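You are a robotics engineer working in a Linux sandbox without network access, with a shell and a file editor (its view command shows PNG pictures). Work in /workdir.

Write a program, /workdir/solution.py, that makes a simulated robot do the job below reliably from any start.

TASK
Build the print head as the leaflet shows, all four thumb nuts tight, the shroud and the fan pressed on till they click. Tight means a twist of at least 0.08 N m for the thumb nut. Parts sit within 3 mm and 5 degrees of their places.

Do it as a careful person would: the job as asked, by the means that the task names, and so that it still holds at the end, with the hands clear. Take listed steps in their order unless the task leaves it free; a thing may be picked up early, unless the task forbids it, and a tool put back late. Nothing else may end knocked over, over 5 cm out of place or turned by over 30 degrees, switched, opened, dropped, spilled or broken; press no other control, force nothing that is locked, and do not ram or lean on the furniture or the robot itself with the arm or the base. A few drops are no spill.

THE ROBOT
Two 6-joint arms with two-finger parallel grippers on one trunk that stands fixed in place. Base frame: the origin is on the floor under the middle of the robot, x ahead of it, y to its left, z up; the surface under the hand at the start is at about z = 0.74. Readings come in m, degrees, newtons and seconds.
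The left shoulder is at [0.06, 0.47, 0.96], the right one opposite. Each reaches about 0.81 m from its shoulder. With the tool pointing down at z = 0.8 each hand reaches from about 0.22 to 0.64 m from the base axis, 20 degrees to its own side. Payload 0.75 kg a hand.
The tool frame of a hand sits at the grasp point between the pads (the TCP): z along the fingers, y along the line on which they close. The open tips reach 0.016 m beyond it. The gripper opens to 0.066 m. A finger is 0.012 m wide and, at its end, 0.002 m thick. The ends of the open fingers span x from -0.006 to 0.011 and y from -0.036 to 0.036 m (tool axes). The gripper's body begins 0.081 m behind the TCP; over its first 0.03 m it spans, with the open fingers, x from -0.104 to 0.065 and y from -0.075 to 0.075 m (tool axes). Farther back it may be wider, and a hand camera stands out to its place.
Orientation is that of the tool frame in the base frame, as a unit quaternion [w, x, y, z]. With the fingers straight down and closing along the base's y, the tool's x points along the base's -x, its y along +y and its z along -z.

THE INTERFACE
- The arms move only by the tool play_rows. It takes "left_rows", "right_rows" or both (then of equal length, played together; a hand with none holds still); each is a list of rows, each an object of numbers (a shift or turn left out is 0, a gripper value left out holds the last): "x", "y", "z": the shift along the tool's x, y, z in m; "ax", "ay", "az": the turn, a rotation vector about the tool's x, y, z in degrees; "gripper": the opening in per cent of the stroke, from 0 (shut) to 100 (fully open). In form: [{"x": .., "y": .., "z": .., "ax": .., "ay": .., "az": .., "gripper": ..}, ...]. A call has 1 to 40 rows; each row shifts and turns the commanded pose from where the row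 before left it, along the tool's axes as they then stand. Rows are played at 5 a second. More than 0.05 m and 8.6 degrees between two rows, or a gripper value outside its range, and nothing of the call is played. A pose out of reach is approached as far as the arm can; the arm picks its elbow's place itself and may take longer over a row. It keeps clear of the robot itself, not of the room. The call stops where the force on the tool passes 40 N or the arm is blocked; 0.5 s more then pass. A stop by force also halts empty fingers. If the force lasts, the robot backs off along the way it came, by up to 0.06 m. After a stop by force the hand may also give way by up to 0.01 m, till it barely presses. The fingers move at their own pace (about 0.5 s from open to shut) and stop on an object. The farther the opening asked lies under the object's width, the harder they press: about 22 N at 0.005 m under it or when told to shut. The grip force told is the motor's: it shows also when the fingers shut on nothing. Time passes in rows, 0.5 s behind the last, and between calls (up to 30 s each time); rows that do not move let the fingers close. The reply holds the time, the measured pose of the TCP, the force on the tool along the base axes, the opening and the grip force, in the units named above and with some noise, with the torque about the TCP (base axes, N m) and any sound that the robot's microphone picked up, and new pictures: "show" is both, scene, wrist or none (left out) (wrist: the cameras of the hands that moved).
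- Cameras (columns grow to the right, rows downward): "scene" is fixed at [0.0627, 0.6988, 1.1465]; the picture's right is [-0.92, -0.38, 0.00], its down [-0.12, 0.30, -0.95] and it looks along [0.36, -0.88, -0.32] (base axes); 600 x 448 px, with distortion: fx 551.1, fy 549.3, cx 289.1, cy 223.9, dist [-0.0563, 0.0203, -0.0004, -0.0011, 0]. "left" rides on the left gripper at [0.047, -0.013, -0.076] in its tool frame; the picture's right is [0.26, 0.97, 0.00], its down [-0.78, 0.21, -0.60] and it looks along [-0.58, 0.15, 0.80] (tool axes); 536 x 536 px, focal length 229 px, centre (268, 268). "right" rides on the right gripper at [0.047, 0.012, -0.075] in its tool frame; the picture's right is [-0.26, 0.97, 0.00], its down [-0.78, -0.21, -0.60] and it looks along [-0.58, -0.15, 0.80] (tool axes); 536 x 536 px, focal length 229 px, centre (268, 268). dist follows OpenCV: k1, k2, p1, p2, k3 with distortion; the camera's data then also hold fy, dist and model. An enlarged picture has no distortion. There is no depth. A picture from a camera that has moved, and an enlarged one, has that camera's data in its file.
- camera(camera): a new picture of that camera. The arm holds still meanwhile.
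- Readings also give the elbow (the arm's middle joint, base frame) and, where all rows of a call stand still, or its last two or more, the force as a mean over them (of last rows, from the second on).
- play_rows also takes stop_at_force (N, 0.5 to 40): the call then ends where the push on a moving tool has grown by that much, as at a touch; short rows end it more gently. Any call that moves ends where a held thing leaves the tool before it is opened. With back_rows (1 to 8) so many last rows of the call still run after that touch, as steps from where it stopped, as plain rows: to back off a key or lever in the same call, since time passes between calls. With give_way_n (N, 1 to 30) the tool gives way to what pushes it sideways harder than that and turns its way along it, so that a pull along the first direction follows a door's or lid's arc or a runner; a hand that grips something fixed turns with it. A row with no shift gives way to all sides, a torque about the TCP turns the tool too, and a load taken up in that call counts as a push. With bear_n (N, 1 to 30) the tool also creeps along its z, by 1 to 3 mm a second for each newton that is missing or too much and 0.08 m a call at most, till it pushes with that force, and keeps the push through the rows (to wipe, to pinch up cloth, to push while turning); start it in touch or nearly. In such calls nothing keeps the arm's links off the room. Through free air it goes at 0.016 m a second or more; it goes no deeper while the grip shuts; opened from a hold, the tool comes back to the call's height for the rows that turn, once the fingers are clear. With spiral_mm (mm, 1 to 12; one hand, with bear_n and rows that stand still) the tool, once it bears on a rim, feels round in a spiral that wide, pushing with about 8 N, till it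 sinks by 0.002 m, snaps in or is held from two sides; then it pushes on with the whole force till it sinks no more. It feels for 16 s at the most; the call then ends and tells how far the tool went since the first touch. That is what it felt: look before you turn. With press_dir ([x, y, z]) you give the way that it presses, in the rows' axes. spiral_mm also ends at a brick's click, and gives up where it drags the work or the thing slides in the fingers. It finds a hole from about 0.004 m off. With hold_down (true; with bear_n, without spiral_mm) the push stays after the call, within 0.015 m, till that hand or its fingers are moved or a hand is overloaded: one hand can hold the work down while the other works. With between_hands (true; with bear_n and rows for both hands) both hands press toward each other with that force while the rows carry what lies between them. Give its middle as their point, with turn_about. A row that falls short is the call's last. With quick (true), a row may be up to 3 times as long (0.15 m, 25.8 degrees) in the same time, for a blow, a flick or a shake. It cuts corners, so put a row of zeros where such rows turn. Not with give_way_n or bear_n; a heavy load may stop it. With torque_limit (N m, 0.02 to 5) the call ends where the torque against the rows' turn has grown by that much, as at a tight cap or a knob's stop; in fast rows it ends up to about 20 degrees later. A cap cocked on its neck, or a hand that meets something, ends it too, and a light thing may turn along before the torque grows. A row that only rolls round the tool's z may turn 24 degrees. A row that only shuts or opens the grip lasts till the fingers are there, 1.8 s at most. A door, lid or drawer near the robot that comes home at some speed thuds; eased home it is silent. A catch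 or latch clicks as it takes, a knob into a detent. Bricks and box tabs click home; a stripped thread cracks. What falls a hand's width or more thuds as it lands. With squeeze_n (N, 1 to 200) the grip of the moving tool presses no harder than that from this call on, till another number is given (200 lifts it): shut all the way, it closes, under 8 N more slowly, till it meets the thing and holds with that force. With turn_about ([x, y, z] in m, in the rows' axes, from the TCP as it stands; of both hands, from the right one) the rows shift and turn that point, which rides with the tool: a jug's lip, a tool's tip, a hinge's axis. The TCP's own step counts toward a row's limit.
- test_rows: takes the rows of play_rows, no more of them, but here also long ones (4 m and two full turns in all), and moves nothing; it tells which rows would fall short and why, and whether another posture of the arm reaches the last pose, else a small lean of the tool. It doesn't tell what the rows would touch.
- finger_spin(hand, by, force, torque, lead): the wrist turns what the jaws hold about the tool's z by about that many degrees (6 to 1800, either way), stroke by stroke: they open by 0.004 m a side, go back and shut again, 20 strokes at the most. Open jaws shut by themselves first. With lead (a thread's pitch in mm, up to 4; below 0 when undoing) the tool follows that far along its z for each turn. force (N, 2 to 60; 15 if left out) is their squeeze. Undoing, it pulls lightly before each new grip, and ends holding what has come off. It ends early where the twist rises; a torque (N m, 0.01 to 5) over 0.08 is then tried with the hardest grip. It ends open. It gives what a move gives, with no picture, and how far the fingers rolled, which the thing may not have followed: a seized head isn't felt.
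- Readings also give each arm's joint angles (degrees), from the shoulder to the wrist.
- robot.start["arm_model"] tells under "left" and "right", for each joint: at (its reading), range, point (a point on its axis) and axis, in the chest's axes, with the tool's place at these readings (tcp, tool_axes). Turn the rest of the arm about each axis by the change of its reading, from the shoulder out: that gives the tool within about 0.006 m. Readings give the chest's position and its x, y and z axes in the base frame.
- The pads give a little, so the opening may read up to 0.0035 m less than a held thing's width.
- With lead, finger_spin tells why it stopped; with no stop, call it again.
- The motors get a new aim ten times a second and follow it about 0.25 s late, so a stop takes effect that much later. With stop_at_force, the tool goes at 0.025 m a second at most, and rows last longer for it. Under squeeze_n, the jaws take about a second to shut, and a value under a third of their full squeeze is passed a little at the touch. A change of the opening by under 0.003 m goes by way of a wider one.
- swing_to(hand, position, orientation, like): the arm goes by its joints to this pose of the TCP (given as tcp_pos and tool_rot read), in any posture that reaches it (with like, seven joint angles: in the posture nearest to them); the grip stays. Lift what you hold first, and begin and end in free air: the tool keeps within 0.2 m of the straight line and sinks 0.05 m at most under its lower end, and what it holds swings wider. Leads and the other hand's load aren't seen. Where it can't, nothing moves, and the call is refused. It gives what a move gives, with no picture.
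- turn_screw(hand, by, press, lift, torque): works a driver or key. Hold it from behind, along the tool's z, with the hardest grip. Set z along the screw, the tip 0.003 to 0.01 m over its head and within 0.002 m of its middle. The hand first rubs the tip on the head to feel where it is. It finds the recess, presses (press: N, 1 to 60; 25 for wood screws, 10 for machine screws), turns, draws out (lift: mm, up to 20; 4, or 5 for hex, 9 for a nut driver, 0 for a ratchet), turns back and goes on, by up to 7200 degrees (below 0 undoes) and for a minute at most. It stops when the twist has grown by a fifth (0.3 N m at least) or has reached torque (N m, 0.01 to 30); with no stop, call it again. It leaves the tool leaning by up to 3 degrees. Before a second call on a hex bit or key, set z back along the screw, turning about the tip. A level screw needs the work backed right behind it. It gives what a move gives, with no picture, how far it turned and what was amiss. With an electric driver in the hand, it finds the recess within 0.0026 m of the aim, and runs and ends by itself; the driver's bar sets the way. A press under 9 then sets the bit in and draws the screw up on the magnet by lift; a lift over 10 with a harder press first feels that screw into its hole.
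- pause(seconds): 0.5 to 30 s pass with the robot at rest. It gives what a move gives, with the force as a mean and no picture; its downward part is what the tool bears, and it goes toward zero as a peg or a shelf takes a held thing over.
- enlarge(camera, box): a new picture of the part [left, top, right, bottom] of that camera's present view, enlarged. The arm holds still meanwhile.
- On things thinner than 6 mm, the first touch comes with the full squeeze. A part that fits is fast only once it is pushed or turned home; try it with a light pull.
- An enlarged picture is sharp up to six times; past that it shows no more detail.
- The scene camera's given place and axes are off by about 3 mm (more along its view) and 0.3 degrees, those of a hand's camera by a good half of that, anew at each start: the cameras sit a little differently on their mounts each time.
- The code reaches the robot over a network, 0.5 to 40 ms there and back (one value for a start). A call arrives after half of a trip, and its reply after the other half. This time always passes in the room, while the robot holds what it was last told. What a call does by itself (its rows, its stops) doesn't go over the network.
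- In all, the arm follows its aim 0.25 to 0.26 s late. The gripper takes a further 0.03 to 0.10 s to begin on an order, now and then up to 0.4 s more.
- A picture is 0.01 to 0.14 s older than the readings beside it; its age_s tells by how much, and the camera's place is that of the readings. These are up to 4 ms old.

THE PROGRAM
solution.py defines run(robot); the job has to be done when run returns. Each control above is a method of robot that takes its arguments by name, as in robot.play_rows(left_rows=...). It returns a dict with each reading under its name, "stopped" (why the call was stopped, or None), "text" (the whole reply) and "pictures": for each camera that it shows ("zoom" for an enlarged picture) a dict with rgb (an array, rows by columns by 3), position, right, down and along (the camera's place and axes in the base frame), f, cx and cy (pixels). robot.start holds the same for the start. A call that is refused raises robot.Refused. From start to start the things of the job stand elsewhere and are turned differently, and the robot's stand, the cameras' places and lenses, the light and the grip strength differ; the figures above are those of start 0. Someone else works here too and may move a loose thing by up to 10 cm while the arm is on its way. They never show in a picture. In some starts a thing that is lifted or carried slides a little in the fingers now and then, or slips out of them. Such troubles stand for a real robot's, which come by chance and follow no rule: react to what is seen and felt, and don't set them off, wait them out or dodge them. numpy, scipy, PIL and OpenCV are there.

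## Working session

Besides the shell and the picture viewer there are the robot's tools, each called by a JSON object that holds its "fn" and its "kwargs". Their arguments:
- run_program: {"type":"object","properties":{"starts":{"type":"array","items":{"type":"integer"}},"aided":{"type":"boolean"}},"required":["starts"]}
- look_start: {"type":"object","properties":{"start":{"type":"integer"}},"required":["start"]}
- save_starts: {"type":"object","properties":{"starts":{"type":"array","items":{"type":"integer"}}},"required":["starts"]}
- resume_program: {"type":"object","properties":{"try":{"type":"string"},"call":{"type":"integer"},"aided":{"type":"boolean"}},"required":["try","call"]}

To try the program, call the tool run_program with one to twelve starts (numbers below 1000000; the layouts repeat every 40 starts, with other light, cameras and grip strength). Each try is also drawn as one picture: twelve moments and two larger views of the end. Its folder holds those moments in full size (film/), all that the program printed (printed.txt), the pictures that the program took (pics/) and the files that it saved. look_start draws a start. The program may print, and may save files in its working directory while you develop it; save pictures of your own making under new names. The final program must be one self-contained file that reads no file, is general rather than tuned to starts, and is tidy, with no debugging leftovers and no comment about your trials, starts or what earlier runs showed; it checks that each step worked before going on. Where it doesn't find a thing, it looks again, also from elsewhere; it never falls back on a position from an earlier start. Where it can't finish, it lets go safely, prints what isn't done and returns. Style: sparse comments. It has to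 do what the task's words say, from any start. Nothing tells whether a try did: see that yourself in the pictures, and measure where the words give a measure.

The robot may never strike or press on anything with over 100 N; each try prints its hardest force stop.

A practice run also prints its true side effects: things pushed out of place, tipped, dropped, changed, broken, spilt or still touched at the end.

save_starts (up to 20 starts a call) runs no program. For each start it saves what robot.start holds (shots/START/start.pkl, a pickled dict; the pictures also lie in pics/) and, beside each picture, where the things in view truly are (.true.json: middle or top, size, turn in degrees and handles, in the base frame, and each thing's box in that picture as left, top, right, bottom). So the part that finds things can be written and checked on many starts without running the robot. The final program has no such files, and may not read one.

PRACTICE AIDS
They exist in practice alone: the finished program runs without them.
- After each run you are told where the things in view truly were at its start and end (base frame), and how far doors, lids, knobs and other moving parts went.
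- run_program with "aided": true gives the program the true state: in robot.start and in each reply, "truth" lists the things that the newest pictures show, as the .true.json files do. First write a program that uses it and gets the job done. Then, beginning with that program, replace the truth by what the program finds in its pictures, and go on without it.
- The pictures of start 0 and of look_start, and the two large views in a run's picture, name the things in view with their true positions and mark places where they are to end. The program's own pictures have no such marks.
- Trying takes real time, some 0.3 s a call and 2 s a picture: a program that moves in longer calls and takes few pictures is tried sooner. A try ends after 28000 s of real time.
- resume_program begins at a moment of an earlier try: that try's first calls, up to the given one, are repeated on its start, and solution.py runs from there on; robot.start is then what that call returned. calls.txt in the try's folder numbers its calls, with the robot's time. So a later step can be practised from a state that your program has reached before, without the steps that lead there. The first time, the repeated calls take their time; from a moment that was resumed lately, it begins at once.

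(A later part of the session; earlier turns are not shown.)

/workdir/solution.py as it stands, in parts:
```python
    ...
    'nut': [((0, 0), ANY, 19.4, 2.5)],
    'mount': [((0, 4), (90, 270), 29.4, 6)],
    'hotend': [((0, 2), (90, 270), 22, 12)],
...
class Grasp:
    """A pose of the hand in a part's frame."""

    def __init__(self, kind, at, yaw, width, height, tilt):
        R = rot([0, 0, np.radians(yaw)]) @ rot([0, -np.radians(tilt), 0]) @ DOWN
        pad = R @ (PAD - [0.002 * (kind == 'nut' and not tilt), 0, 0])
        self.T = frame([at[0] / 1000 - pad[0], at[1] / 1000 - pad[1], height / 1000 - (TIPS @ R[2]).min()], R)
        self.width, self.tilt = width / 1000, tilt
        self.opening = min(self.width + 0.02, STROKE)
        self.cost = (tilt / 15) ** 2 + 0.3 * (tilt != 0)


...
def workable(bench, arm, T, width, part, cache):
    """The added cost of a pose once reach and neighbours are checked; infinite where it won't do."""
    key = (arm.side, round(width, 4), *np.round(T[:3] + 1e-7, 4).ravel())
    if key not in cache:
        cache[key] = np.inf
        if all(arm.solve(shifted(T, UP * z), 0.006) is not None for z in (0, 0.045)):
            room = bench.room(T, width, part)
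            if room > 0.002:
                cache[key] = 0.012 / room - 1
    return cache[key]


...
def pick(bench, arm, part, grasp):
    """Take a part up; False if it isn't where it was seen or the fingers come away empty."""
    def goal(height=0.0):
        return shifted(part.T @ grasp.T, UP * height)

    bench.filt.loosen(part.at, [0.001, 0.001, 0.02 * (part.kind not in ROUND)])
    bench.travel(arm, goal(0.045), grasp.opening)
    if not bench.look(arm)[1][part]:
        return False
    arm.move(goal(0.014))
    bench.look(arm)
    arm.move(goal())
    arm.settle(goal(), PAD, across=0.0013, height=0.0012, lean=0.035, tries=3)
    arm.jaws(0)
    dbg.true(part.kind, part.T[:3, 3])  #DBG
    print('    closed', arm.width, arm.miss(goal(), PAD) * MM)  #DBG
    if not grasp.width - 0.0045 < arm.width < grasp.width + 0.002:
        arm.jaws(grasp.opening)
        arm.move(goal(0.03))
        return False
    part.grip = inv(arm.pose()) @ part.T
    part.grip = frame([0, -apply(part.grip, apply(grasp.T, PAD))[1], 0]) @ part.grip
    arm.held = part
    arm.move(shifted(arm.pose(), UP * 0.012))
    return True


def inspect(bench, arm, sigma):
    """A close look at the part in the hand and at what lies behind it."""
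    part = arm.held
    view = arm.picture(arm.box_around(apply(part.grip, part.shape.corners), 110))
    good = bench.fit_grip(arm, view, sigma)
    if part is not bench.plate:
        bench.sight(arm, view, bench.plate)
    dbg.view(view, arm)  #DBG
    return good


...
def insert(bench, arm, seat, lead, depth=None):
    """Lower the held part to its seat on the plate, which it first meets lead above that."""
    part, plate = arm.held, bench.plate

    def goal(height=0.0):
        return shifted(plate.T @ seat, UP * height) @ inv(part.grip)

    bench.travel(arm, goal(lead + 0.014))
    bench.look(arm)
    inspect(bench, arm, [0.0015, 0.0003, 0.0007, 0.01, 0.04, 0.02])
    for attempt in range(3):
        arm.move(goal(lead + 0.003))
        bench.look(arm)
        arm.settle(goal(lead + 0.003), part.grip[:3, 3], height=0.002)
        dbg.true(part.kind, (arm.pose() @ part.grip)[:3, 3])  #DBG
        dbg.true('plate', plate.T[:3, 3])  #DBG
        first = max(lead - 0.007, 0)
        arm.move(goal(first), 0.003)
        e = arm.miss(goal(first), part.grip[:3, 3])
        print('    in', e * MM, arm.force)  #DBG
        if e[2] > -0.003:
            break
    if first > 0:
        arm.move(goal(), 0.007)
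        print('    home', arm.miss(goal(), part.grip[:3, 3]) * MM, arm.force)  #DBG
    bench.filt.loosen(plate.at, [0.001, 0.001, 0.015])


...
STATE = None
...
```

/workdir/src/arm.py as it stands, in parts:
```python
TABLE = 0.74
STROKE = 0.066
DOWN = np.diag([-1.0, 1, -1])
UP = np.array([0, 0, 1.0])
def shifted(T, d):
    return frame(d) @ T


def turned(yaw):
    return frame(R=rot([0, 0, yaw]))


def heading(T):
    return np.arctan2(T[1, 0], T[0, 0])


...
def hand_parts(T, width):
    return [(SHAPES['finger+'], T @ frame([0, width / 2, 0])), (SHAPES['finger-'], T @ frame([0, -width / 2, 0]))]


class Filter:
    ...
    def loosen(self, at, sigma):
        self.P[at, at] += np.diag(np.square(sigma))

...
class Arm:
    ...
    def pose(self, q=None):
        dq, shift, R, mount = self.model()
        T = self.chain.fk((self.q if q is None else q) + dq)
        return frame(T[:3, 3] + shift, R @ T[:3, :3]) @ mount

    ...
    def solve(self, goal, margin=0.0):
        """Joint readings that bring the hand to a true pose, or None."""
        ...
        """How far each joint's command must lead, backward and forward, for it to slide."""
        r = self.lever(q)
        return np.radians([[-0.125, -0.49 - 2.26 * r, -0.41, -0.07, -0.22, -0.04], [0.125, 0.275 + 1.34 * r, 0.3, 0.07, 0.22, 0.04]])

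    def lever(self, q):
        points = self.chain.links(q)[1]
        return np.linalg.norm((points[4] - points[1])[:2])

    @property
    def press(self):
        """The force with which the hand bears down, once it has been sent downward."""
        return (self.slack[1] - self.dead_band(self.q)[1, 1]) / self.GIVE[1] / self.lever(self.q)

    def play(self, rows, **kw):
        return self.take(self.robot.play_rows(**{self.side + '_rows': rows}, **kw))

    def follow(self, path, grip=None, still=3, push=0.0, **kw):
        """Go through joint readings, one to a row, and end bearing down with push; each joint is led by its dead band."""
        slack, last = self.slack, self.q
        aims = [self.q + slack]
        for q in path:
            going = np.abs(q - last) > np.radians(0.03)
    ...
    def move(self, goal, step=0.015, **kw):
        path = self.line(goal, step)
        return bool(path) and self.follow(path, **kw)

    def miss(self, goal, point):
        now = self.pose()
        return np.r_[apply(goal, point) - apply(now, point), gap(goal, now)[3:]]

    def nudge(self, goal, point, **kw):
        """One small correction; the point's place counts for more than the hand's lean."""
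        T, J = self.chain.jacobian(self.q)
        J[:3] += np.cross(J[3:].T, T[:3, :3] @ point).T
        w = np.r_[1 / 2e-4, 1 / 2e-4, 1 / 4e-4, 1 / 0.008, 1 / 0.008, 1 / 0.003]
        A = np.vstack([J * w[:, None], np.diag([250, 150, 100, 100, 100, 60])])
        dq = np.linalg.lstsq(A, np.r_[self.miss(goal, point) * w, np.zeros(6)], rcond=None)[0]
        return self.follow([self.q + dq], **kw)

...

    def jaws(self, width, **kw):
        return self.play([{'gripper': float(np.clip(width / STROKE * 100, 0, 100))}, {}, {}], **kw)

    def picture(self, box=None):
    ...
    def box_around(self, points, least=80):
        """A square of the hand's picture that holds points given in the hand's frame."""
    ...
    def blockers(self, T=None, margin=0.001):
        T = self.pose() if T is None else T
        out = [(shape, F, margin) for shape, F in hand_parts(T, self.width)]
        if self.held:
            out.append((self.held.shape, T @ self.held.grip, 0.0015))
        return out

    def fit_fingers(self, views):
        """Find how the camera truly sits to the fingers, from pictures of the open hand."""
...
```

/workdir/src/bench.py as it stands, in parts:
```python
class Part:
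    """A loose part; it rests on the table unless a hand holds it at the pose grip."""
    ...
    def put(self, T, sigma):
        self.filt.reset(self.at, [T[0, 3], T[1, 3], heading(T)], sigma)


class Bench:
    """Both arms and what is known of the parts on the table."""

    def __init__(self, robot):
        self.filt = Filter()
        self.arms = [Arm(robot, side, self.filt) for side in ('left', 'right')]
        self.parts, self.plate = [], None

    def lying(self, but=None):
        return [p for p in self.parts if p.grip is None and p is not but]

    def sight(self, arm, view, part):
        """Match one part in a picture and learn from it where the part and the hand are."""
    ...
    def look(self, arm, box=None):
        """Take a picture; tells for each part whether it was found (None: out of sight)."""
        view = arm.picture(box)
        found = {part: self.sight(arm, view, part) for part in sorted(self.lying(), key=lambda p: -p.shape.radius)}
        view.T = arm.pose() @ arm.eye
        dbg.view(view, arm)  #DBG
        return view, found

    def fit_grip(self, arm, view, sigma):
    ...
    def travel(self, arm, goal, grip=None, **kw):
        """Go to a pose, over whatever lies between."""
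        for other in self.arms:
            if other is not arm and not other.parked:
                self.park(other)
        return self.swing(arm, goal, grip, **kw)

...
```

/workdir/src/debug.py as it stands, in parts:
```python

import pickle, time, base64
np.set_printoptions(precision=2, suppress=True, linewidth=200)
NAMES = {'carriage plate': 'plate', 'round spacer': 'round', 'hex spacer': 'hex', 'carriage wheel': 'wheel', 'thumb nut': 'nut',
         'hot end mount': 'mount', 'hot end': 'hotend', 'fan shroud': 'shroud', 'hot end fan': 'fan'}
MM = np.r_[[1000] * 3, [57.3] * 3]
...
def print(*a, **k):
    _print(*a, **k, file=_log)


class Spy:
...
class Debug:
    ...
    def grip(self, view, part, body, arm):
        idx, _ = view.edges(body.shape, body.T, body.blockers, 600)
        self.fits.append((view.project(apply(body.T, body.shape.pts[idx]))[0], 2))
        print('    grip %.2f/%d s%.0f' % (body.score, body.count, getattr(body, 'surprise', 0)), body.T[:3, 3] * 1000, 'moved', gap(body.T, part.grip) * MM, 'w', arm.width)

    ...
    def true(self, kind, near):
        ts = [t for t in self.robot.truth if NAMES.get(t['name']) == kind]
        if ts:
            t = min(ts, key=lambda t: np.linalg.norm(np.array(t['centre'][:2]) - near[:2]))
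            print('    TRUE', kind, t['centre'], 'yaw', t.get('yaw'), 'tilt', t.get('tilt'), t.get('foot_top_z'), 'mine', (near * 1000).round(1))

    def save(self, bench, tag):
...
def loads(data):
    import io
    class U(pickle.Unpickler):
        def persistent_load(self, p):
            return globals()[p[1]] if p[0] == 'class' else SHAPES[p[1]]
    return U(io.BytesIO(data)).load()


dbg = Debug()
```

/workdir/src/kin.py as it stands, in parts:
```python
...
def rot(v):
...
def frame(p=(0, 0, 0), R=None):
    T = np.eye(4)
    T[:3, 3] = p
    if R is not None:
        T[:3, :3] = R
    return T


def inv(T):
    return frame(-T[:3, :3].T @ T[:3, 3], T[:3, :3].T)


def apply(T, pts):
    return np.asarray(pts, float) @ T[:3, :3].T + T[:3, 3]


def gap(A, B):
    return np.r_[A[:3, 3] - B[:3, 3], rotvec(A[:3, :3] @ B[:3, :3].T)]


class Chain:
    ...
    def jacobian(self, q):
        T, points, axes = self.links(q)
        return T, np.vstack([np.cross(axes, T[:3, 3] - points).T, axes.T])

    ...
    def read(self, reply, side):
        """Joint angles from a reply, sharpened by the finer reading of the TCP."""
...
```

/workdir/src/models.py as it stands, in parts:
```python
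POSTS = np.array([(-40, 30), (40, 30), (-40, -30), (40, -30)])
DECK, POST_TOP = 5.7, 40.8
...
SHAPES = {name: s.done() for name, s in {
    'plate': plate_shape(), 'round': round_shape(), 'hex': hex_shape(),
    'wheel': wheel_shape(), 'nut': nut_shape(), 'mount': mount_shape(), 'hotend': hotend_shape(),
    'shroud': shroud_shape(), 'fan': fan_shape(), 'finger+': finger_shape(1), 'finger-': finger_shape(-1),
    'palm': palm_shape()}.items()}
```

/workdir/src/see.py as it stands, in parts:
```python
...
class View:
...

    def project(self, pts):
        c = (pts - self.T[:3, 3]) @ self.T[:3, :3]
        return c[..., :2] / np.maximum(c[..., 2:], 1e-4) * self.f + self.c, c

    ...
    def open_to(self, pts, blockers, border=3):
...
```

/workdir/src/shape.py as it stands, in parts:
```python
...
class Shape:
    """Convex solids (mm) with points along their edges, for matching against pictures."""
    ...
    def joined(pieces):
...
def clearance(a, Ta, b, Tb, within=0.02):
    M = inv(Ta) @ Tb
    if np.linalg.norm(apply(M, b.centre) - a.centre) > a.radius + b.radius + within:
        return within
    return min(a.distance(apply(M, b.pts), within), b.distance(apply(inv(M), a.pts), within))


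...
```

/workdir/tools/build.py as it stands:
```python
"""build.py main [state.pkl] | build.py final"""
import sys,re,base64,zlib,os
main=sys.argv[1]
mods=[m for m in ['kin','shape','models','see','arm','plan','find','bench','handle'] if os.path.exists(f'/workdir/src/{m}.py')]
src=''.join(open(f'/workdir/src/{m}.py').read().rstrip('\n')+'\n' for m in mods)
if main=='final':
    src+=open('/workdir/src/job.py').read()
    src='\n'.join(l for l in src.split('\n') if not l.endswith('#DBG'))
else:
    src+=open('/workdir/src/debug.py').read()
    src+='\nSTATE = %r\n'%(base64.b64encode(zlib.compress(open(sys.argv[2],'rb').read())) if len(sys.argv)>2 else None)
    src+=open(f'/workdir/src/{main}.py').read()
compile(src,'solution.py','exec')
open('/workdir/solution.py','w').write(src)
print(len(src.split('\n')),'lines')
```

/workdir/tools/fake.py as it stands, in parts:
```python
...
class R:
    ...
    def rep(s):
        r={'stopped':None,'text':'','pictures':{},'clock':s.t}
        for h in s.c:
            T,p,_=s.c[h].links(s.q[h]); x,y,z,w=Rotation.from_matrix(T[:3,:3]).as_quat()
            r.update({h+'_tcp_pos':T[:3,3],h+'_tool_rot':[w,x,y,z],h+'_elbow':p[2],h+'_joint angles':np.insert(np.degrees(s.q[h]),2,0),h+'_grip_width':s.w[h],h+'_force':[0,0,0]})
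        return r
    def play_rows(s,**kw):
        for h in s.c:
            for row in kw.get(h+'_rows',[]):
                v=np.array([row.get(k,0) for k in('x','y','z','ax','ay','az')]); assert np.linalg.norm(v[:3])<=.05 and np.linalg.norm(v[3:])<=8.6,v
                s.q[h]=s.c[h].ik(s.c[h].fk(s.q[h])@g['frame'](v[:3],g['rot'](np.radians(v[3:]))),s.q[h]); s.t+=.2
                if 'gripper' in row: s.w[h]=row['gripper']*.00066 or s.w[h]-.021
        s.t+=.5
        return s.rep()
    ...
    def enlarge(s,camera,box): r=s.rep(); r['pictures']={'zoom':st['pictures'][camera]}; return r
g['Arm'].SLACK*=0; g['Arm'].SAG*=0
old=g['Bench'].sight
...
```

View /workdir/view/a.png

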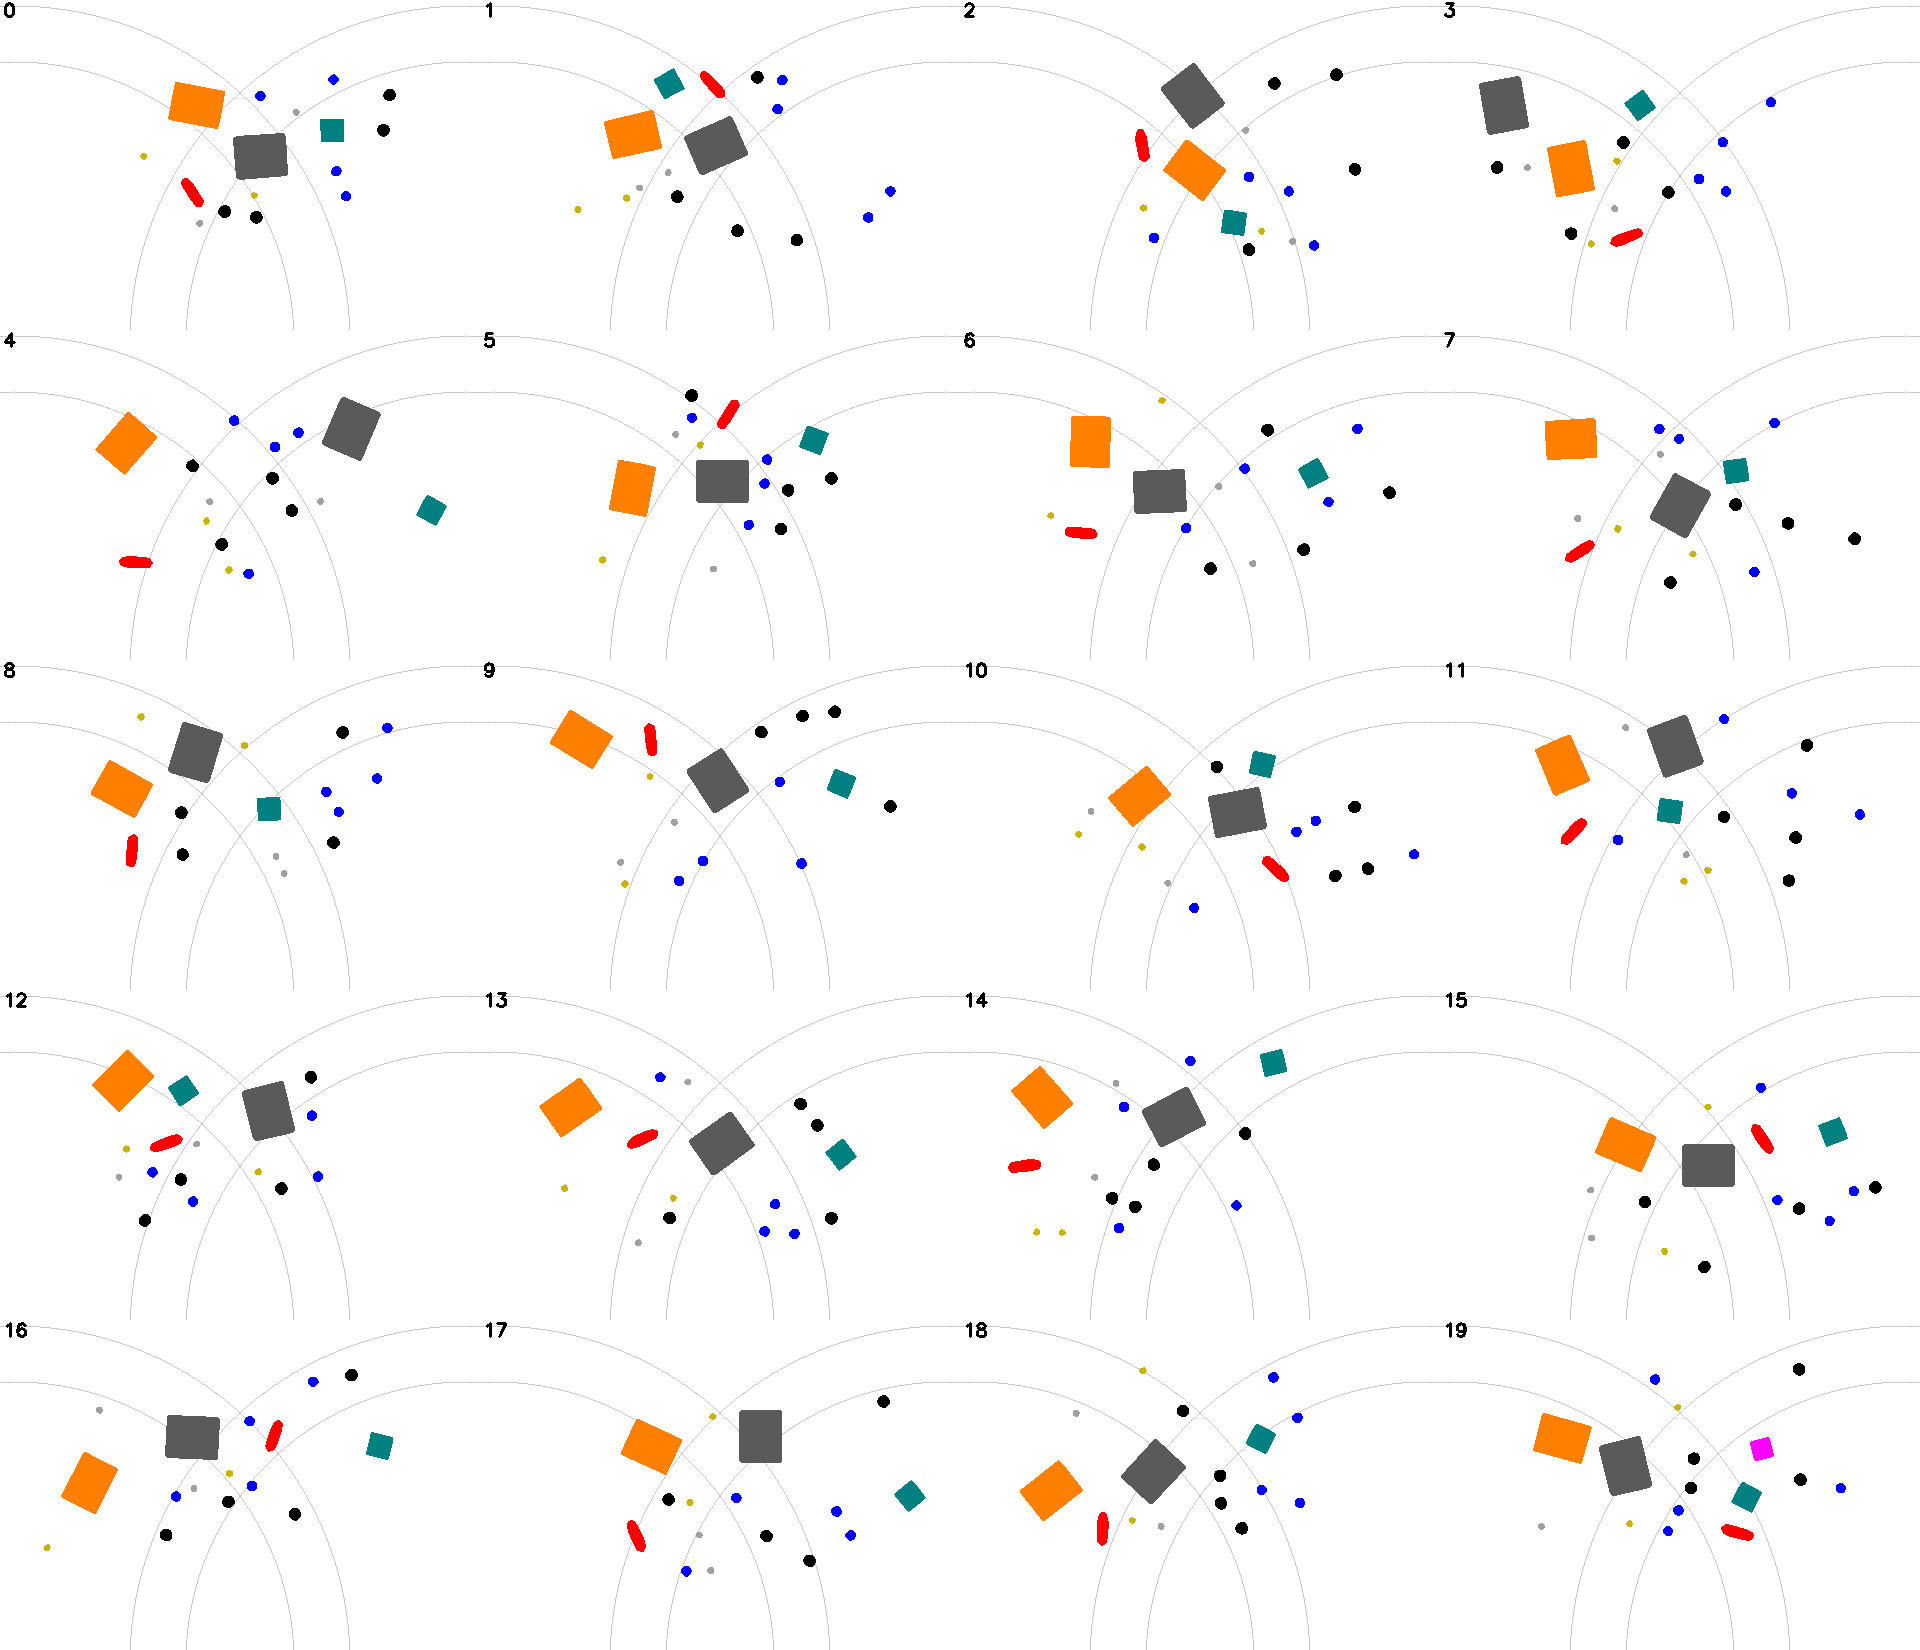

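```bash
cd /workdir && python3 - <<'E'
p='src/arm.py'; s=open(p).read()
a=s.index('    def nudge(self'); b=s.index('    def jaws(self')
s=s[:a]+'''    def nudge(self, goal, point):
        """A small level correction, made with the joints that have little friction."""
        T, J = self.chain.jacobian(self.q)
        J[:3] += np.cross(J[3:].T, T[:3, :3] @ point).T
        w, free = np.r_[5000, 5000, 0, 100, 100, 300], [0, 3, 4, 5]
        A = np.vstack([J[:, free] * w[:, None], np.diag([300, 100, 100, 60])])
        q = self.q.copy()
        q[free] += np.linalg.lstsq(A, np.r_[self.miss(goal, point) * w, np.zeros(4)], rcond=None)[0]
        return self.follow([q])

    def settle(self, goal, point, across=0.0007, height=0.0015, lean=0.025, tries=8):
        for left in range(tries, -1, -1):
            e = self.miss(goal, point)
            print('    settle', (e * MM).round(2))  #DBG
            level = abs(e[2]) < height and np.abs(e[3:]).max() < lean
            if level and np.hypot(*e[:2]) < across:
                return True
            if left:
                self.nudge(goal, point) if level and np.hypot(*e[:2]) < 0.003 else self.move(goal)
        return False

'''+s[b:]
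open(p,'w').write(s)
E
cat > src/plan.py <<'E'


PAD = np.array([0.0035, 0, 0.012])
TIPS = np.array([(x, 0, 0.016) for x in (-0.0013, 0.0085)])
PASS = {'plate': 0.42, 'mount': 0.45, 'hotend': 0.35, 'shroud': 0.45, 'fan': 0.45, 'wheel': 0.5, 'nut': 0.5, 'round': 0.45, 'hex': 0.45}
ROUND = ('round', 'wheel', 'nut')
ANY = range(0, 360, 15)
# Where the fingers may close on each kind: place (mm), headings (degrees), width and height of the tips (mm).
GRIPS = {
    'round': [((0, 0), ANY, 12, 1.5)],
    'hex': [((0, 0), range(0, 360, 60), 12, 1.5)],
    'wheel': [((0, 0), ANY, 24, 2)],
    'nut': [((0, 0), ANY, 19.4, 2.5)],
    'mount': [((0, 4), (0, 180), 29.4, 6)],
    'hotend': [((0, 2), (90, 270), 22, 12)],
    'shroud': [((0, 0), range(0, 360, 90), 46, 19)],
    'fan': [((0, 0), range(0, 360, 90), 40, 3)],
    'plate': [(at, ANY, 5, DECK + 8) for at in POSTS],
}
GRIPS['mount'] = [((0, 4), (90, 270), 29.4, 6)]
TURNS = {'round': ANY, 'hex': ANY, 'wheel': ANY, 'nut': ANY, 'mount': [0], 'hotend': [0], 'shroud': [0, 180], 'fan': range(0, 360, 90)}
STEEPEST = {'round': 20, 'hex': 20, 'wheel': 20, 'nut': 0, 'mount': 20, 'hotend': 20, 'shroud': 10, 'fan': 10}


class Grasp:
    """A pose of the hand in a part's frame."""

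    def __init__(self, kind, at, yaw, width, height, tilt):
        R = rot([0, 0, np.radians(yaw)]) @ rot([0, -np.radians(tilt), 0]) @ DOWN
        pad = R @ (PAD - [0.002 * (kind == 'nut' and not tilt), 0, 0])
        self.T = frame([at[0] / 1000 - pad[0], at[1] / 1000 - pad[1], height / 1000 - (TIPS @ R[2]).min()], R)
        self.width, self.tilt = width / 1000, tilt
        self.opening = min(self.width + 0.018, STROKE)
        self.cost = (tilt / 15) ** 2 + 0.3 * (tilt != 0)


def grasps(kind, steepest):
    tilts = [t for t in (0, 10, -10, 20, -20, 30, -30, 38, 45) if abs(t) <= steepest]
    return [Grasp(kind, at, yaw, width, height, tilt) for at, yaws, width, height in GRIPS[kind] for yaw in yaws for tilt in tilts]


def strain(arm, T):
    """A quick measure of how awkward poses are for an arm."""
    out = T[..., :3, 3] - T[..., :3, 2] * arm.chain.hand - arm.shoulder
    length = np.linalg.norm(out, axis=-1)
    spare = arm.chain.stretch - length
    x, y = -T[..., 0, 0], -T[..., 1, 0]
    roll = np.arctan2(out[..., 0] * y - out[..., 1] * x, out[..., 0] * x + out[..., 1] * y)
    return np.where((spare > 0.012) & (length > 0.27), 0.04 / np.maximum(spare, 0.01) + 0.12 * roll ** 2, np.inf)


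def workable(bench, arm, T, width, part, cache):
    """The added cost of a pose once reach and neighbours are checked; infinite where it won't do."""
    key = (arm.side, round(width, 4), *np.round(T[:3] + 1e-7, 4).ravel())
    if key not in cache:
        cache[key] = np.inf
        if all(arm.solve(shifted(T, UP * z), 0.006) is not None for z in (0, 0.045)):
            room = bench.room(T, width, part)
            if room > 0.002:
                cache[key] = 0.012 / room - 1
    return cache[key]


def plan_move(bench, part, seats, steepest, cache, worth=None, limit=np.inf):
    """The best (cost, arm, grasp, seat) that takes a part to one of the seats; worth adds a cost by the hand's poses there."""
    options, source, choices = [], part.T, grasps(part.kind, steepest)
    for arm in bench.arms:
        for grasp in choices:
            first = grasp.cost + strain(arm, source @ grasp.T) + 0.15 * arm.parked
            if first < limit:
                ends = seats @ grasp.T
                costs = first + strain(arm, ends) + (worth(ends) if worth else 0)
                options += [(costs[i], arm, grasp, seats[i]) for i in np.argsort(costs)[:12] if costs[i] < limit]
    best = None
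    for cost, arm, grasp, seat in sorted(options, key=lambda o: o[0]):
        if cost >= limit:
            break
        cost += workable(bench, arm, source @ grasp.T, grasp.opening, part, cache)
        if cost < limit:
            cost += workable(bench, arm, seat @ grasp.T, grasp.width + 0.008, part, cache)
        if cost < limit and min(clearance(shape, F, part.shape, np.eye(4)) for shape, F in
                                hand_parts(grasp.T, grasp.opening) + [(SHAPES['palm'], grasp.T)]) > 0.002:
            limit, best = cost, (cost, arm, grasp, seat)
    return best


def upright(arm, points, height):
    """The strain of a hand that points straight down over these places."""
    poses = np.tile(np.eye(4), (len(points), 1, 1))
    out = points[:, :2] - arm.shoulder[:2]
    poses[:, :2, 0], poses[:, 2, 2] = -out, -1
    poses[:, :2, 3], poses[:, 2, 3] = points[:, :2], TABLE + height
    return strain(arm, poses)


def outline(part, T):
    return cv2.convexHull(apply(T, part.shape.corners)[:, :2].astype(np.float32))[:, 0]


def apart(hull, points):
    """How far points lie outside a convex outline, at the least."""
    side = np.roll(hull, -1, 0) - hull
    normal = side[:, ::-1] * [1, -1] / (np.linalg.norm(side, axis=1)[:, None] + 1e-12)
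    return (points @ normal.T - (normal * hull).sum(1)).max(1)


def plate_places(bench):
    """Places for the plate where the hands reach its posts well, each with the parts in its way; best first."""
    plate, places = bench.plate, []
    others = [(p, outline(p, p.T)) for p in bench.lying(plate)]
    poses = [frame([x, y, TABLE]) @ turned(heading(plate.T) + a) for x in np.arange(0.28, 0.47, 0.01)
             for y in np.arange(-0.2, 0.201, 0.0125) for a in np.radians([0, -22, 22])]
    for T in [plate.T] + poses:
        points = apply(T, np.c_[np.vstack([POSTS, [0, 0]]), np.zeros(5)] / 1000)
        costs = np.array([upright(arm, points, 0.09) for arm in bench.arms])
        cost = costs.min(0).sum() + 0.5 * np.minimum(costs.max(0), 3).sum() + 1.5 * (T is not poses[0] and not np.allclose(T, plate.T))
        hull = outline(plate, T)
        if cost < np.inf and bench.table.holds(hull, 0.012):
            gaps = [(p, min(apart(hull, edge).min(), apart(edge, hull).min())) for p, edge in others]
            blocking = [p for p, d in gaps if d < 0.014]
            cost += sum(0.7 + 20 * p.shape.radius for p in blocking) + sum(0.3 for _, d in gaps if 0.014 <= d < 0.03)
            places.append((cost, T, blocking))
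    return sorted(places, key=lambda o: o[0])


def plan_relay(bench, part, arms, keep_free=None):
    """A move that lays a part down clear of the rest, where one of these arms reaches it well."""
    points = np.array([(x, y, TABLE) for x in np.arange(0.2, 0.6, 0.0125) for y in np.arange(-0.36, 0.361, 0.0125)])
    span = np.linalg.norm(part.shape.corners[:, :2], axis=1).max()
    hulls = [outline(p, p.T) for p in bench.lying(part)] + ([] if keep_free is None else [keep_free])
    free = np.min([apart(hull, points[:, :2]) for hull in hulls] + [bench.table.margin(points) + 0.006], axis=0) - span
    costs = np.min([upright(arm, points, 0.06) for arm in arms], axis=0) * 3 + 2 * np.linalg.norm(points - part.T[:3, 3], axis=1)
    costs = np.where(free > 0.016, costs + 0.03 / np.clip(free, 0.01, 0.04), np.inf)
    turns = np.array([turned(heading(part.T) + a) for a in np.radians(range(0, 360, 20))])
    keep = np.flatnonzero(costs < np.inf)
    if not len(keep):
        return None
    seats = np.concatenate([frame(points[i]) @ turns for i in keep])
    return plan_move(bench, part, seats, 45, {}, lambda _: np.repeat(costs[keep], len(turns)))
E
python3 - <<'E'
p='/workdir/src/plan.py'; s=open(p).read()
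s=s.replace("    'mount': [((0, 4), (0, 180), 29.4, 6)],","    'mount': [((0, 4), (90, 270), 29.4, 6)],").replace("GRIPS['mount'] = [((0, 4), (90, 270), 29.4, 6)]\n","")
s=s.replace("1.5 * (T is not poses[0] and not np.allclose(T, plate.T))","1.5 * (not np.allclose(T, plate.T))")
open(p,'w').write(s)
p='/workdir/src/bench.py'; s=open(p).read()
s=s.replace('''class Bench:
''','''class Table:
    """A map of where bare table top has been seen."""

    CELL, LOW = 0.004, np.array([0.08, -0.56])

    def __init__(self):
        self.bare = np.zeros((190, 280), np.uint8)
        cells = np.indices(self.bare.shape).reshape(2, -1).T
        self.points = np.c_[self.LOW + cells * self.CELL, np.full(len(cells), TABLE)]
        self.depth = None

    def see(self, view, blockers):
        near = np.flatnonzero(np.linalg.norm(self.points - view.T[:3, 3], axis=1) < 2.2 * (view.T[2, 3] - TABLE))
        near = near[view.open_to(self.points[near], blockers)]
        u, v = np.round(view.project(self.points[near])[0]).astype(int).T
        self.bare.flat[near[view.bare[v, u]]] = 1
        self.depth = None

    def cover(self, hull):
        self.bare.flat[apart(hull, self.points[:, :2]) < 0.016] = 1
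        self.depth = None

    def margin(self, points):
        """How far points lie inside the table's known part."""
        if self.depth is None:
            closed = cv2.morphologyEx(self.bare, cv2.MORPH_CLOSE, np.ones((4, 4), np.uint8))
            self.depth = cv2.distanceTransform(closed, cv2.DIST_L2, 5) * self.CELL
        i, j = np.clip(np.round((points[:, :2] - self.LOW) / self.CELL).astype(int), 0, np.array(self.bare.shape) - 1).T
        return self.depth[i, j]

    def holds(self, hull, margin):
        rim = np.vstack([hull + (np.roll(hull, 1, 0) - hull) * t for t in np.arange(0, 1, 0.2)])
        return self.margin(rim).min() >= margin


class Bench:
''')
s=s.replace("self.parts, self.plate = [], None","self.parts, self.plate, self.table = [], None, Table()")
open(p,'w').write(s)
p='/workdir/src/see.py'; s=open(p).read()
s=s.replace('''    def project(self, pts):''','''    @property
    def bare(self):
        r, g, b = np.moveaxis(self.norm + 1e-3, -1, 0)
        return (g > 0.35) & (g < 1.5) & (np.abs(r / g - 1) < 0.11) & (np.abs(b / g - 1) < 0.15)

    def project(self, pts):''')
open(p,'w').write(s)
E
cat > src/handle.py <<'E'


SWAY = np.array([0.0015, 0.0003, 0.001, 0.01, 0.04, 0.02])


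def pick(bench, arm, part, grasp):
    """Take a part up; False if it isn't where it was seen or the fingers come away empty."""
    def goal(height=0.0):
        return shifted(part.T @ grasp.T, UP * height)

    bench.filt.loosen(part.at, [0.001, 0.001, 0.02 * (part.kind not in ROUND)])
    bench.travel(arm, goal(0.045), grasp.opening)
    if not bench.look(arm)[1][part]:
        return False
    arm.settle(goal(0.016), PAD, across=0.002, height=0.005, tries=3)
    bench.look(arm)
    arm.move(goal())
    arm.settle(goal(), PAD, across=0.0013, height=0.0015, lean=0.035, tries=4)
    arm.jaws(0)
    dbg.true(part.kind, part.T[:3, 3])  #DBG
    print('    closed', arm.width, arm.miss(goal(), PAD) * MM)  #DBG
    if not grasp.width - 0.0045 < arm.width < grasp.width + 0.002:
        arm.jaws(grasp.opening)
        arm.move(goal(0.03))
        return False
    part.grip = inv(arm.pose()) @ part.T
    part.grip = frame([0, -apply(part.grip, apply(grasp.T, PAD))[1], 0]) @ part.grip
    arm.held = part
    arm.move(shifted(arm.pose(), UP * 0.014), still=0)
    return True


def inspect(bench, arm, sigma=SWAY):
    """A close look at the part in the hand and at what lies behind it."""
    part = arm.held
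    view = arm.picture(arm.box_around(apply(part.grip, part.shape.corners), 110))
    good = bench.fit_grip(arm, view, sigma)
    if part is not bench.plate:
        bench.sight(arm, view, bench.plate)
    dbg.view(view, arm)  #DBG
    return good


def release(bench, arm, width):
    part, T = arm.held, arm.pose() @ arm.held.grip
    arm.jaws(min(width + 0.008, STROKE))
    part.grip, arm.held = None, None
    part.put(T, [0.0015, 0.0015, 0.03 * (part.kind not in ROUND)])


def set_down(bench, arm, seat, width):
    part = arm.held

    def goal(height=0.0):
        return shifted(seat, UP * height) @ inv(part.grip)

    bench.travel(arm, goal(0.015))
    bench.look(arm)
    inspect(bench, arm)
    arm.move(goal(-0.0015))
    print('    down', arm.miss(goal(), PAD) * MM, arm.press)  #DBG
    release(bench, arm, width)
    arm.move(shifted(arm.pose(), UP * 0.04))
    bench.look(arm)
    dbg.true(part.kind, part.T[:3, 3])  #DBG


def insert(bench, arm, seat, lead):
    """Lower the held part to its seat on the plate, which it first meets lead above that."""
    part, plate = arm.held, bench.plate

    def goal(height=0.0):
        return shifted(plate.T @ seat, UP * height) @ inv(part.grip)

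    def height():
        return -arm.miss(goal(), part.grip[:3, 3])[2]

    bench.travel(arm, goal(lead + 0.014))
    for attempt in range(6):
        bench.look(arm)
        inspect(bench, arm)
        arm.settle(goal(lead + 0.0035), part.grip[:3, 3], across=0.0012, height=0.002)
        bench.look(arm)
        arm.settle(goal(lead + 0.003), part.grip[:3, 3], across=0.0006, height=0.0022)
        dbg.true(part.kind, (arm.pose() @ part.grip)[:3, 3])  #DBG
        dbg.true('plate', plate.T[:3, 3])  #DBG
        first = max(lead - 0.007, -0.002)
        arm.move(goal(first), 0.003)
        print('    in', arm.miss(goal(lead), part.grip[:3, 3]) * MM, 'press %.1f' % arm.press, arm.force)  #DBG
        if height() < max(lead - 0.0035, 0.001):
            break
        arm.move(goal(lead + 0.008))
        bench.filt.loosen(plate.at, [0.001, 0.001, 0.015])
    else:
        return False
    if first > 0:
        arm.move(goal(-0.001), 0.007)
        print('    home', arm.miss(goal(), part.grip[:3, 3]) * MM, 'press %.1f' % arm.press, arm.force)  #DBG
    bench.filt.loosen(plate.at, [0.001, 0.001, 0.015])
    bench.look(arm)
    inspect(bench, arm)
    print('    seated', gap(arm.pose() @ part.grip, plate.T @ seat) * MM)  #DBG
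    return True
E
cat > src/t1.py <<'E'


def seed(bench, robot):
    for t in robot.truth:
        kind = NAMES.get(t['name'])
        if kind:
            p = Part(kind, bench.filt, frame([*t['centre'][:2], TABLE], rot([0, 0, np.radians(t['yaw'])])), [0.002, 0.002, 0.03 * (kind not in ROUND)])
            bench.parts.append(p)
    bench.parts.append(Part('fan', bench.filt, frame([0.341, -0.149, TABLE], rot([0, 0, np.radians(-18)])), [0.003, 0.003, 0.05]))
    bench.plate = [p for p in bench.parts if p.kind == 'plate'][0]
    bench.pieces = [(SHAPES['plate'], np.eye(4))]
    for p in bench.parts:
        bench.table.cover(outline(p, p.T))


def calibrate(bench):
    for arm in bench.arms:
        views = []
        for x, y, z, yaw, tilt in ((0.33, 0.14, 0.2, -0.6, -0.2), (0.38, 0.06, 0.12, -0.2, -0.1), (0.36, 0.1, 0.14, -1.7, 0), (0.42, 0.2, 0.18, 2.2, 0)):
            bench.travel(arm, frame([x, y * arm.sign, TABLE + z], rot([0, 0, yaw * arm.sign]) @ rot([0, -tilt, 0]) @ DOWN))
            if not views:
                views.append(arm.picture(arm.box_around(np.array([[0, 0.04, 0.016], [0, -0.04, 0.016], [0.02, 0.05, -0.02], [0.02, -0.05, -0.02]]))))
                arm.fit_fingers(views)
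            view = bench.look(arm)[0]
            bench.table.see(view, arm.blockers())
        print(arm.side, bench.filt.x[arm.offsets] * 57.3, bench.filt.x[arm.shift] * 1000)
    cv2.imwrite('table.png', bench.table.bare[::-1, ::-1] * 255)


def relay(bench, part, plan):
    cost, arm, grasp, seat = plan
    print('== relay', part.kind, part.T[:2, 3], '->', seat[:2, 3], arm.side, 'cost %.1f' % cost, 'tilt', grasp.tilt)
    if pick(bench, arm, part, grasp):
        set_down(bench, arm, seat, grasp.width)
        return True
    print('PICK FAILED')


def site_plate(bench):
    plate = bench.plate
    cost, T, blocking = plate_places(bench)[0]
    print('== site', cost, T[:2, 3], [p.kind for p in blocking])
    for part in blocking:
        relay(bench, part, plan_relay(bench, part, bench.arms, outline(plate, T)))
    relay(bench, plate, plan_move(bench, plate, T[None], 45, {}))


def fit_part(bench, kind, seat, lead):
    plate = bench.plate
    for _ in range(3):
        seats = np.array([plate.T @ seat @ turned(np.radians(a)) for a in TURNS[kind]])
        facing = lambda T: 0.5 * (T[:, :2, 0] @ (plate.T[:2, 3] - seats[0, :2, 3]) / 0.05 + 1) * (kind in ROUND + ('hex',))
        t0, cache, best = time.time(), {}, None
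        loose = [p for p in bench.lying() if p.kind == kind]
        for p in loose:
            plan = plan_move(bench, p, seats, STEEPEST[kind], cache, facing, best[0][0] if best else 9)
            best = (plan, p) if plan else best
        if best:
            break
        arm = min(bench.arms, key=lambda a: upright(a, seats[:1, :3, 3], 0.09)[0])
        plans = [(plan_relay(bench, p, [arm]), p) for p in loose]
        print('plan %.1f s' % (time.time() - t0))
        plan, p = min([o for o in plans if o[0]], key=lambda o: o[0][0])
        relay(bench, p, plan)
    (cost, arm, grasp, place), part = best
    print('==', kind, part.T[:2, 3], arm.side, 'cost %.1f' % cost, 'tilt', grasp.tilt, 'plan %.1f s' % (time.time() - t0))
    local = inv(plate.T) @ place
    if not pick(bench, arm, part, grasp):
        raise RuntimeError('PICK FAILED')
    if not insert(bench, arm, local, lead):
        raise RuntimeError('INSERT FAILED')
    return arm, part, grasp, local


def finish(bench, arm, part, grasp, local):
    release(bench, arm, grasp.width)
    bench.parts.remove(part)
    bench.pieces.append((part.shape, local))
    bench.plate.shape = Shape.joined(bench.pieces)
    arm.move(shifted(arm.pose(), UP * 0.04))
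    bench.look(arm)
    dbg.true(part.kind, (bench.plate.T @ local)[:3, 3])
    dbg.true('plate', bench.plate.T[:3, 3])
    dbg.save(bench, part.kind)


STEPS = [('round', 0, 0), ('round', 1, 0), ('hex', 2, 0), ('hex', 3, 0)] + [('wheel', i, 9) for i in range(4)] + [('mount', None, 19)]


def begin(robot):
    robot = dbg.robot = Spy(robot)
    if STATE:
        bench = loads(zlib.decompress(base64.b64decode(STATE)))
        dbg.n = 500
        for arm in bench.arms:
            arm.robot = robot
        return bench
    bench = Bench(robot)
    seed(bench, robot)
    calibrate(bench)
    dbg.save(bench, 'cal')
    site_plate(bench)
    dbg.save(bench, 'plate')
    return bench


def run(robot):
    bench = begin(robot)
    for kind, i, z in STEPS[len(bench.pieces) - 1:]:
        finish(bench, *fit_part(bench, kind, frame(np.r_[(0, 0) if i is None else POSTS[i], DECK + z] / 1000), (POST_TOP - DECK - z) / 1000))
E
sed -i 's/^import pickle, time, base64/import pickle, time, base64, zlib/' src/debug.py
python3 - <<'E'
p='/workdir/tools/fake.py'; s=open(p).read()
s=s.replace("h+'_force':[0,0,0]","h+'_force':[0,0,0],h+'_ft_torque':[0,0,0]")
s=s.replace("g['Arm'].SLACK*=0; g['Arm'].SAG*=0","g['Arm'].dead_band=lambda s,q:np.zeros((2,6))\ng['Arm'].fit_fingers=lambda s,v:None\ng['Table'].see=lambda s,v,b:s.bare.__setitem__((slice(40,150),slice(40,240)),1)\ng['Bench'].fit_grip=lambda *a:True")
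s=s.replace("if 'gripper' in row: s.w[h]=row['gripper']*.00066 or s.w[h]-.021","if 'gripper' in row: s.w[h]=row['gripper']*.00066 or s.w[h]-.019")
open(p,'w').write(s)
E
python3 tools/build.py t1 && time python3 tools/fake.py 0; grep -E '^(==|plan)' /tmp/fk/log.txt
```

```text
1435 lines
== site 9.43499879602236 [ 0.3  -0.01] ['wheel', 'wheel', 'hex']
== relay wheel [ 0.32 -0.03] -> [ 0.29 -0.21] right cost 2.1 tilt 0
== relay wheel [0.33 0.03] -> [0.29 0.2 ] left cost 2.3 tilt 0
== relay hex [ 0.36 -0.03] -> [ 0.29 -0.27] right cost 2.5 tilt 0
== relay plate [ 0.45 -0.04] -> [ 0.3  -0.01] right cost 0.8 tilt 0
plan 1.7 s
== relay round [0.3  0.08] -> [0.29 0.27] left cost 2.1 tilt 0
plan 1.3 s
== relay round [0.29 0.26] -> [0.29 0.27] left cost 1.4 tilt 0
plan 1.3 s
== relay round [0.29 0.27] -> [0.29 0.27] left cost 1.4 tilt 0Traceback (most recent call last):
  File "/workdir/tools/fake.py", line 40, in <module>
    g['run'](R())
    ~~~~~~~~^^^^^
  File "/workdir/solution.py", line 1434, in run
    finish(bench, *fit_part(bench, kind, frame(np.r_[(0, 0) if i is None else POSTS[i], DECK + z] / 1000), (POST_TOP - DECK - z) / 1000))
                   ~~~~~~~~^^^^^^^^^^^^^^^^^^^^^^^^^^^^^^^^^^^^^^^^^^^^^^^^^^^^^^^^^^^^^^^^^^^^^^^^^^^^^^^^^^^^^^^^^^^^^^^^^^^^^^^^^^^^^
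  File "/workdir/solution.py", line 1389, in fit_part
    (cost, arm, grasp, place), part = best
    ^^^^^^^^^^^^^^^^^^^^^^^^^^^^^^^
TypeError: cannot unpack non-iterable NoneType object

real	0m13.375s
user	0m13.675s
sys	0m0.132s
```

```bash
cd /workdir && python3 - <<'E'
p='src/plan.py'; s=open(p).read()
s=s.replace("room = bench.room(T, width, part)","room = bench.room(shifted(T, UP * 0.003), width, part)")
open(p,'w').write(s)
p='src/t1.py'; s=open(p).read()
s=s.replace("0.5 * (T[:, :2, 0] @ (plate.T[:2, 3] - seats[0, :2, 3]) / 0.05 + 1)","0.5 * (1 - T[:, :2, 0] @ (plate.T[:2, 3] - seats[0, :2, 3]) / 0.05)")
open(p,'w').write(s)
E
python3 tools/build.py t1 && time python3 tools/fake.py 0; grep -E '^(==|plan)' /tmp/fk/log.txt
```

```text
1435 lines
== site 9.43499879602236 [ 0.3  -0.01] ['wheel', 'wheel', 'hex']
== relay wheel [ 0.32 -0.03] -> [ 0.29 -0.21] right cost 2.1 tilt 0
== relay wheel [0.33 0.03] -> [0.29 0.2 ] left cost 2.3 tilt 0
== relay hex [ 0.36 -0.03] -> [ 0.29 -0.27] right cost 2.5 tilt 0
== relay plate [ 0.45 -0.04] -> [ 0.3  -0.01] right cost 0.8 tilt 0
== round [0.3  0.08] left cost 2.9 tilt 0 plan 0.7 s
== round [ 0.54 -0.12] right cost 4.1 tilt 10 plan 0.3 s
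== hex [ 0.29 -0.27] right cost 2.5 tilt 0 plan 0.4 s
== hex [0.45 0.2 ] left cost 3.3 tilt 0 plan 0.2 s
== wheel [0.29 0.2 ] left cost 1.4 tilt 0 plan 0.2 s
== wheel [ 0.29 -0.21] right cost 1.4 tilt 0 plan 0.2 s
== wheel [ 0.5 -0.3] right cost 1.3 tilt 0 plan 0.1 s
== wheel [ 0.57 -0.31] right cost 1.9 tilt 0 plan 0.1 s
== mount [0.55 0.09] left cost 4.7 tilt -20 plan 0.0 s
real	0m18.062s
user	0m18.106s
sys	0m0.238s
```

{"fn": "run_program", "kwargs": {"starts": [0], "aided": true}}

```text
start 0: the program ran to its end; ended at 419 s after 317 calls; force stops 0; side effects: none; picture: runs/015_start0/film.png
truly, at the start (base frame, m): carriage plate middle [0.445, -0.043, 0.76], turned -86.0 degrees; round spacer middle [0.537, -0.117, 0.744], turned 172.0 degrees; carriage wheel middle [0.318, -0.034, 0.745], turned -101.0 degrees; round spacer middle [0.305, 0.084, 0.744], turned -10.0 degrees; carriage wheel middle [0.33, 0.032, 0.745], turned 40.0 degrees; hex spacer middle [0.445, 0.201, 0.744], turned -169.0 degrees; carriage wheel middle [0.573, -0.312, 0.745], turned 93.0 degrees; hex spacer middle [0.364, -0.03, 0.744], turned -70.0 degrees; carriage wheel middle [0.499, -0.299, 0.745], turned 24.0 degrees; hot end mount middle [0.551, 0.09, 0.753], turned -101.0 degrees; hot end middle [0.369, 0.099, 0.751], turned -56.0 degrees; thumb nut middle [0.571, -0.043, 0.745], turned 142.0 degrees; thumb nut middle [0.605, -0.195, 0.745], turned 30.0 degrees; thumb nut middle [0.362, -0.221, 0.745], turned 172.0 degrees; thumb nut middle [0.414, -0.201, 0.745], turned -3.0 degrees; fan shroud middle [0.499, -0.192, 0.755], turned 91.0 degrees
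truly, at the end (base frame, m): carriage plate middle [0.282, -0.016, 0.76], turned -86.0 degrees; carriage wheel middle [0.314, -0.054, 0.76], turned 124.0 degrees; round spacer middle [0.309, 0.025, 0.75], turned 79.0 degrees; carriage wheel middle [0.309, 0.025, 0.76], turned 154.0 degrees; carriage wheel middle [0.255, -0.058, 0.76], turned -101.0 degrees; hex spacer middle [0.249, 0.022, 0.75], turned -13.0 degrees; carriage wheel middle [0.249, 0.021, 0.76], turned 111.0 degrees; hot end mount middle [0.282, -0.016, 0.778], turned -86.0 degrees; hot end middle [0.369, 0.099, 0.751], turned -56.0 degrees; thumb nut middle [0.571, -0.043, 0.745], turned 142.0 degrees; thumb nut middle [0.605, -0.195, 0.745], turned 30.0 degrees; thumb nut middle [0.362, -0.221, 0.745], turned 172.0 degrees; thumb nut middle [0.414, -0.201, 0.745], turned -3.0 degrees; fan shroud middle [0.499, -0.192, 0.755], turned 91.0 degrees; hot end fan middle [0.338, -0.149, 0.745], turned 70.0 degrees; blue lead middle [0.346, -0.52, 0.743]
```

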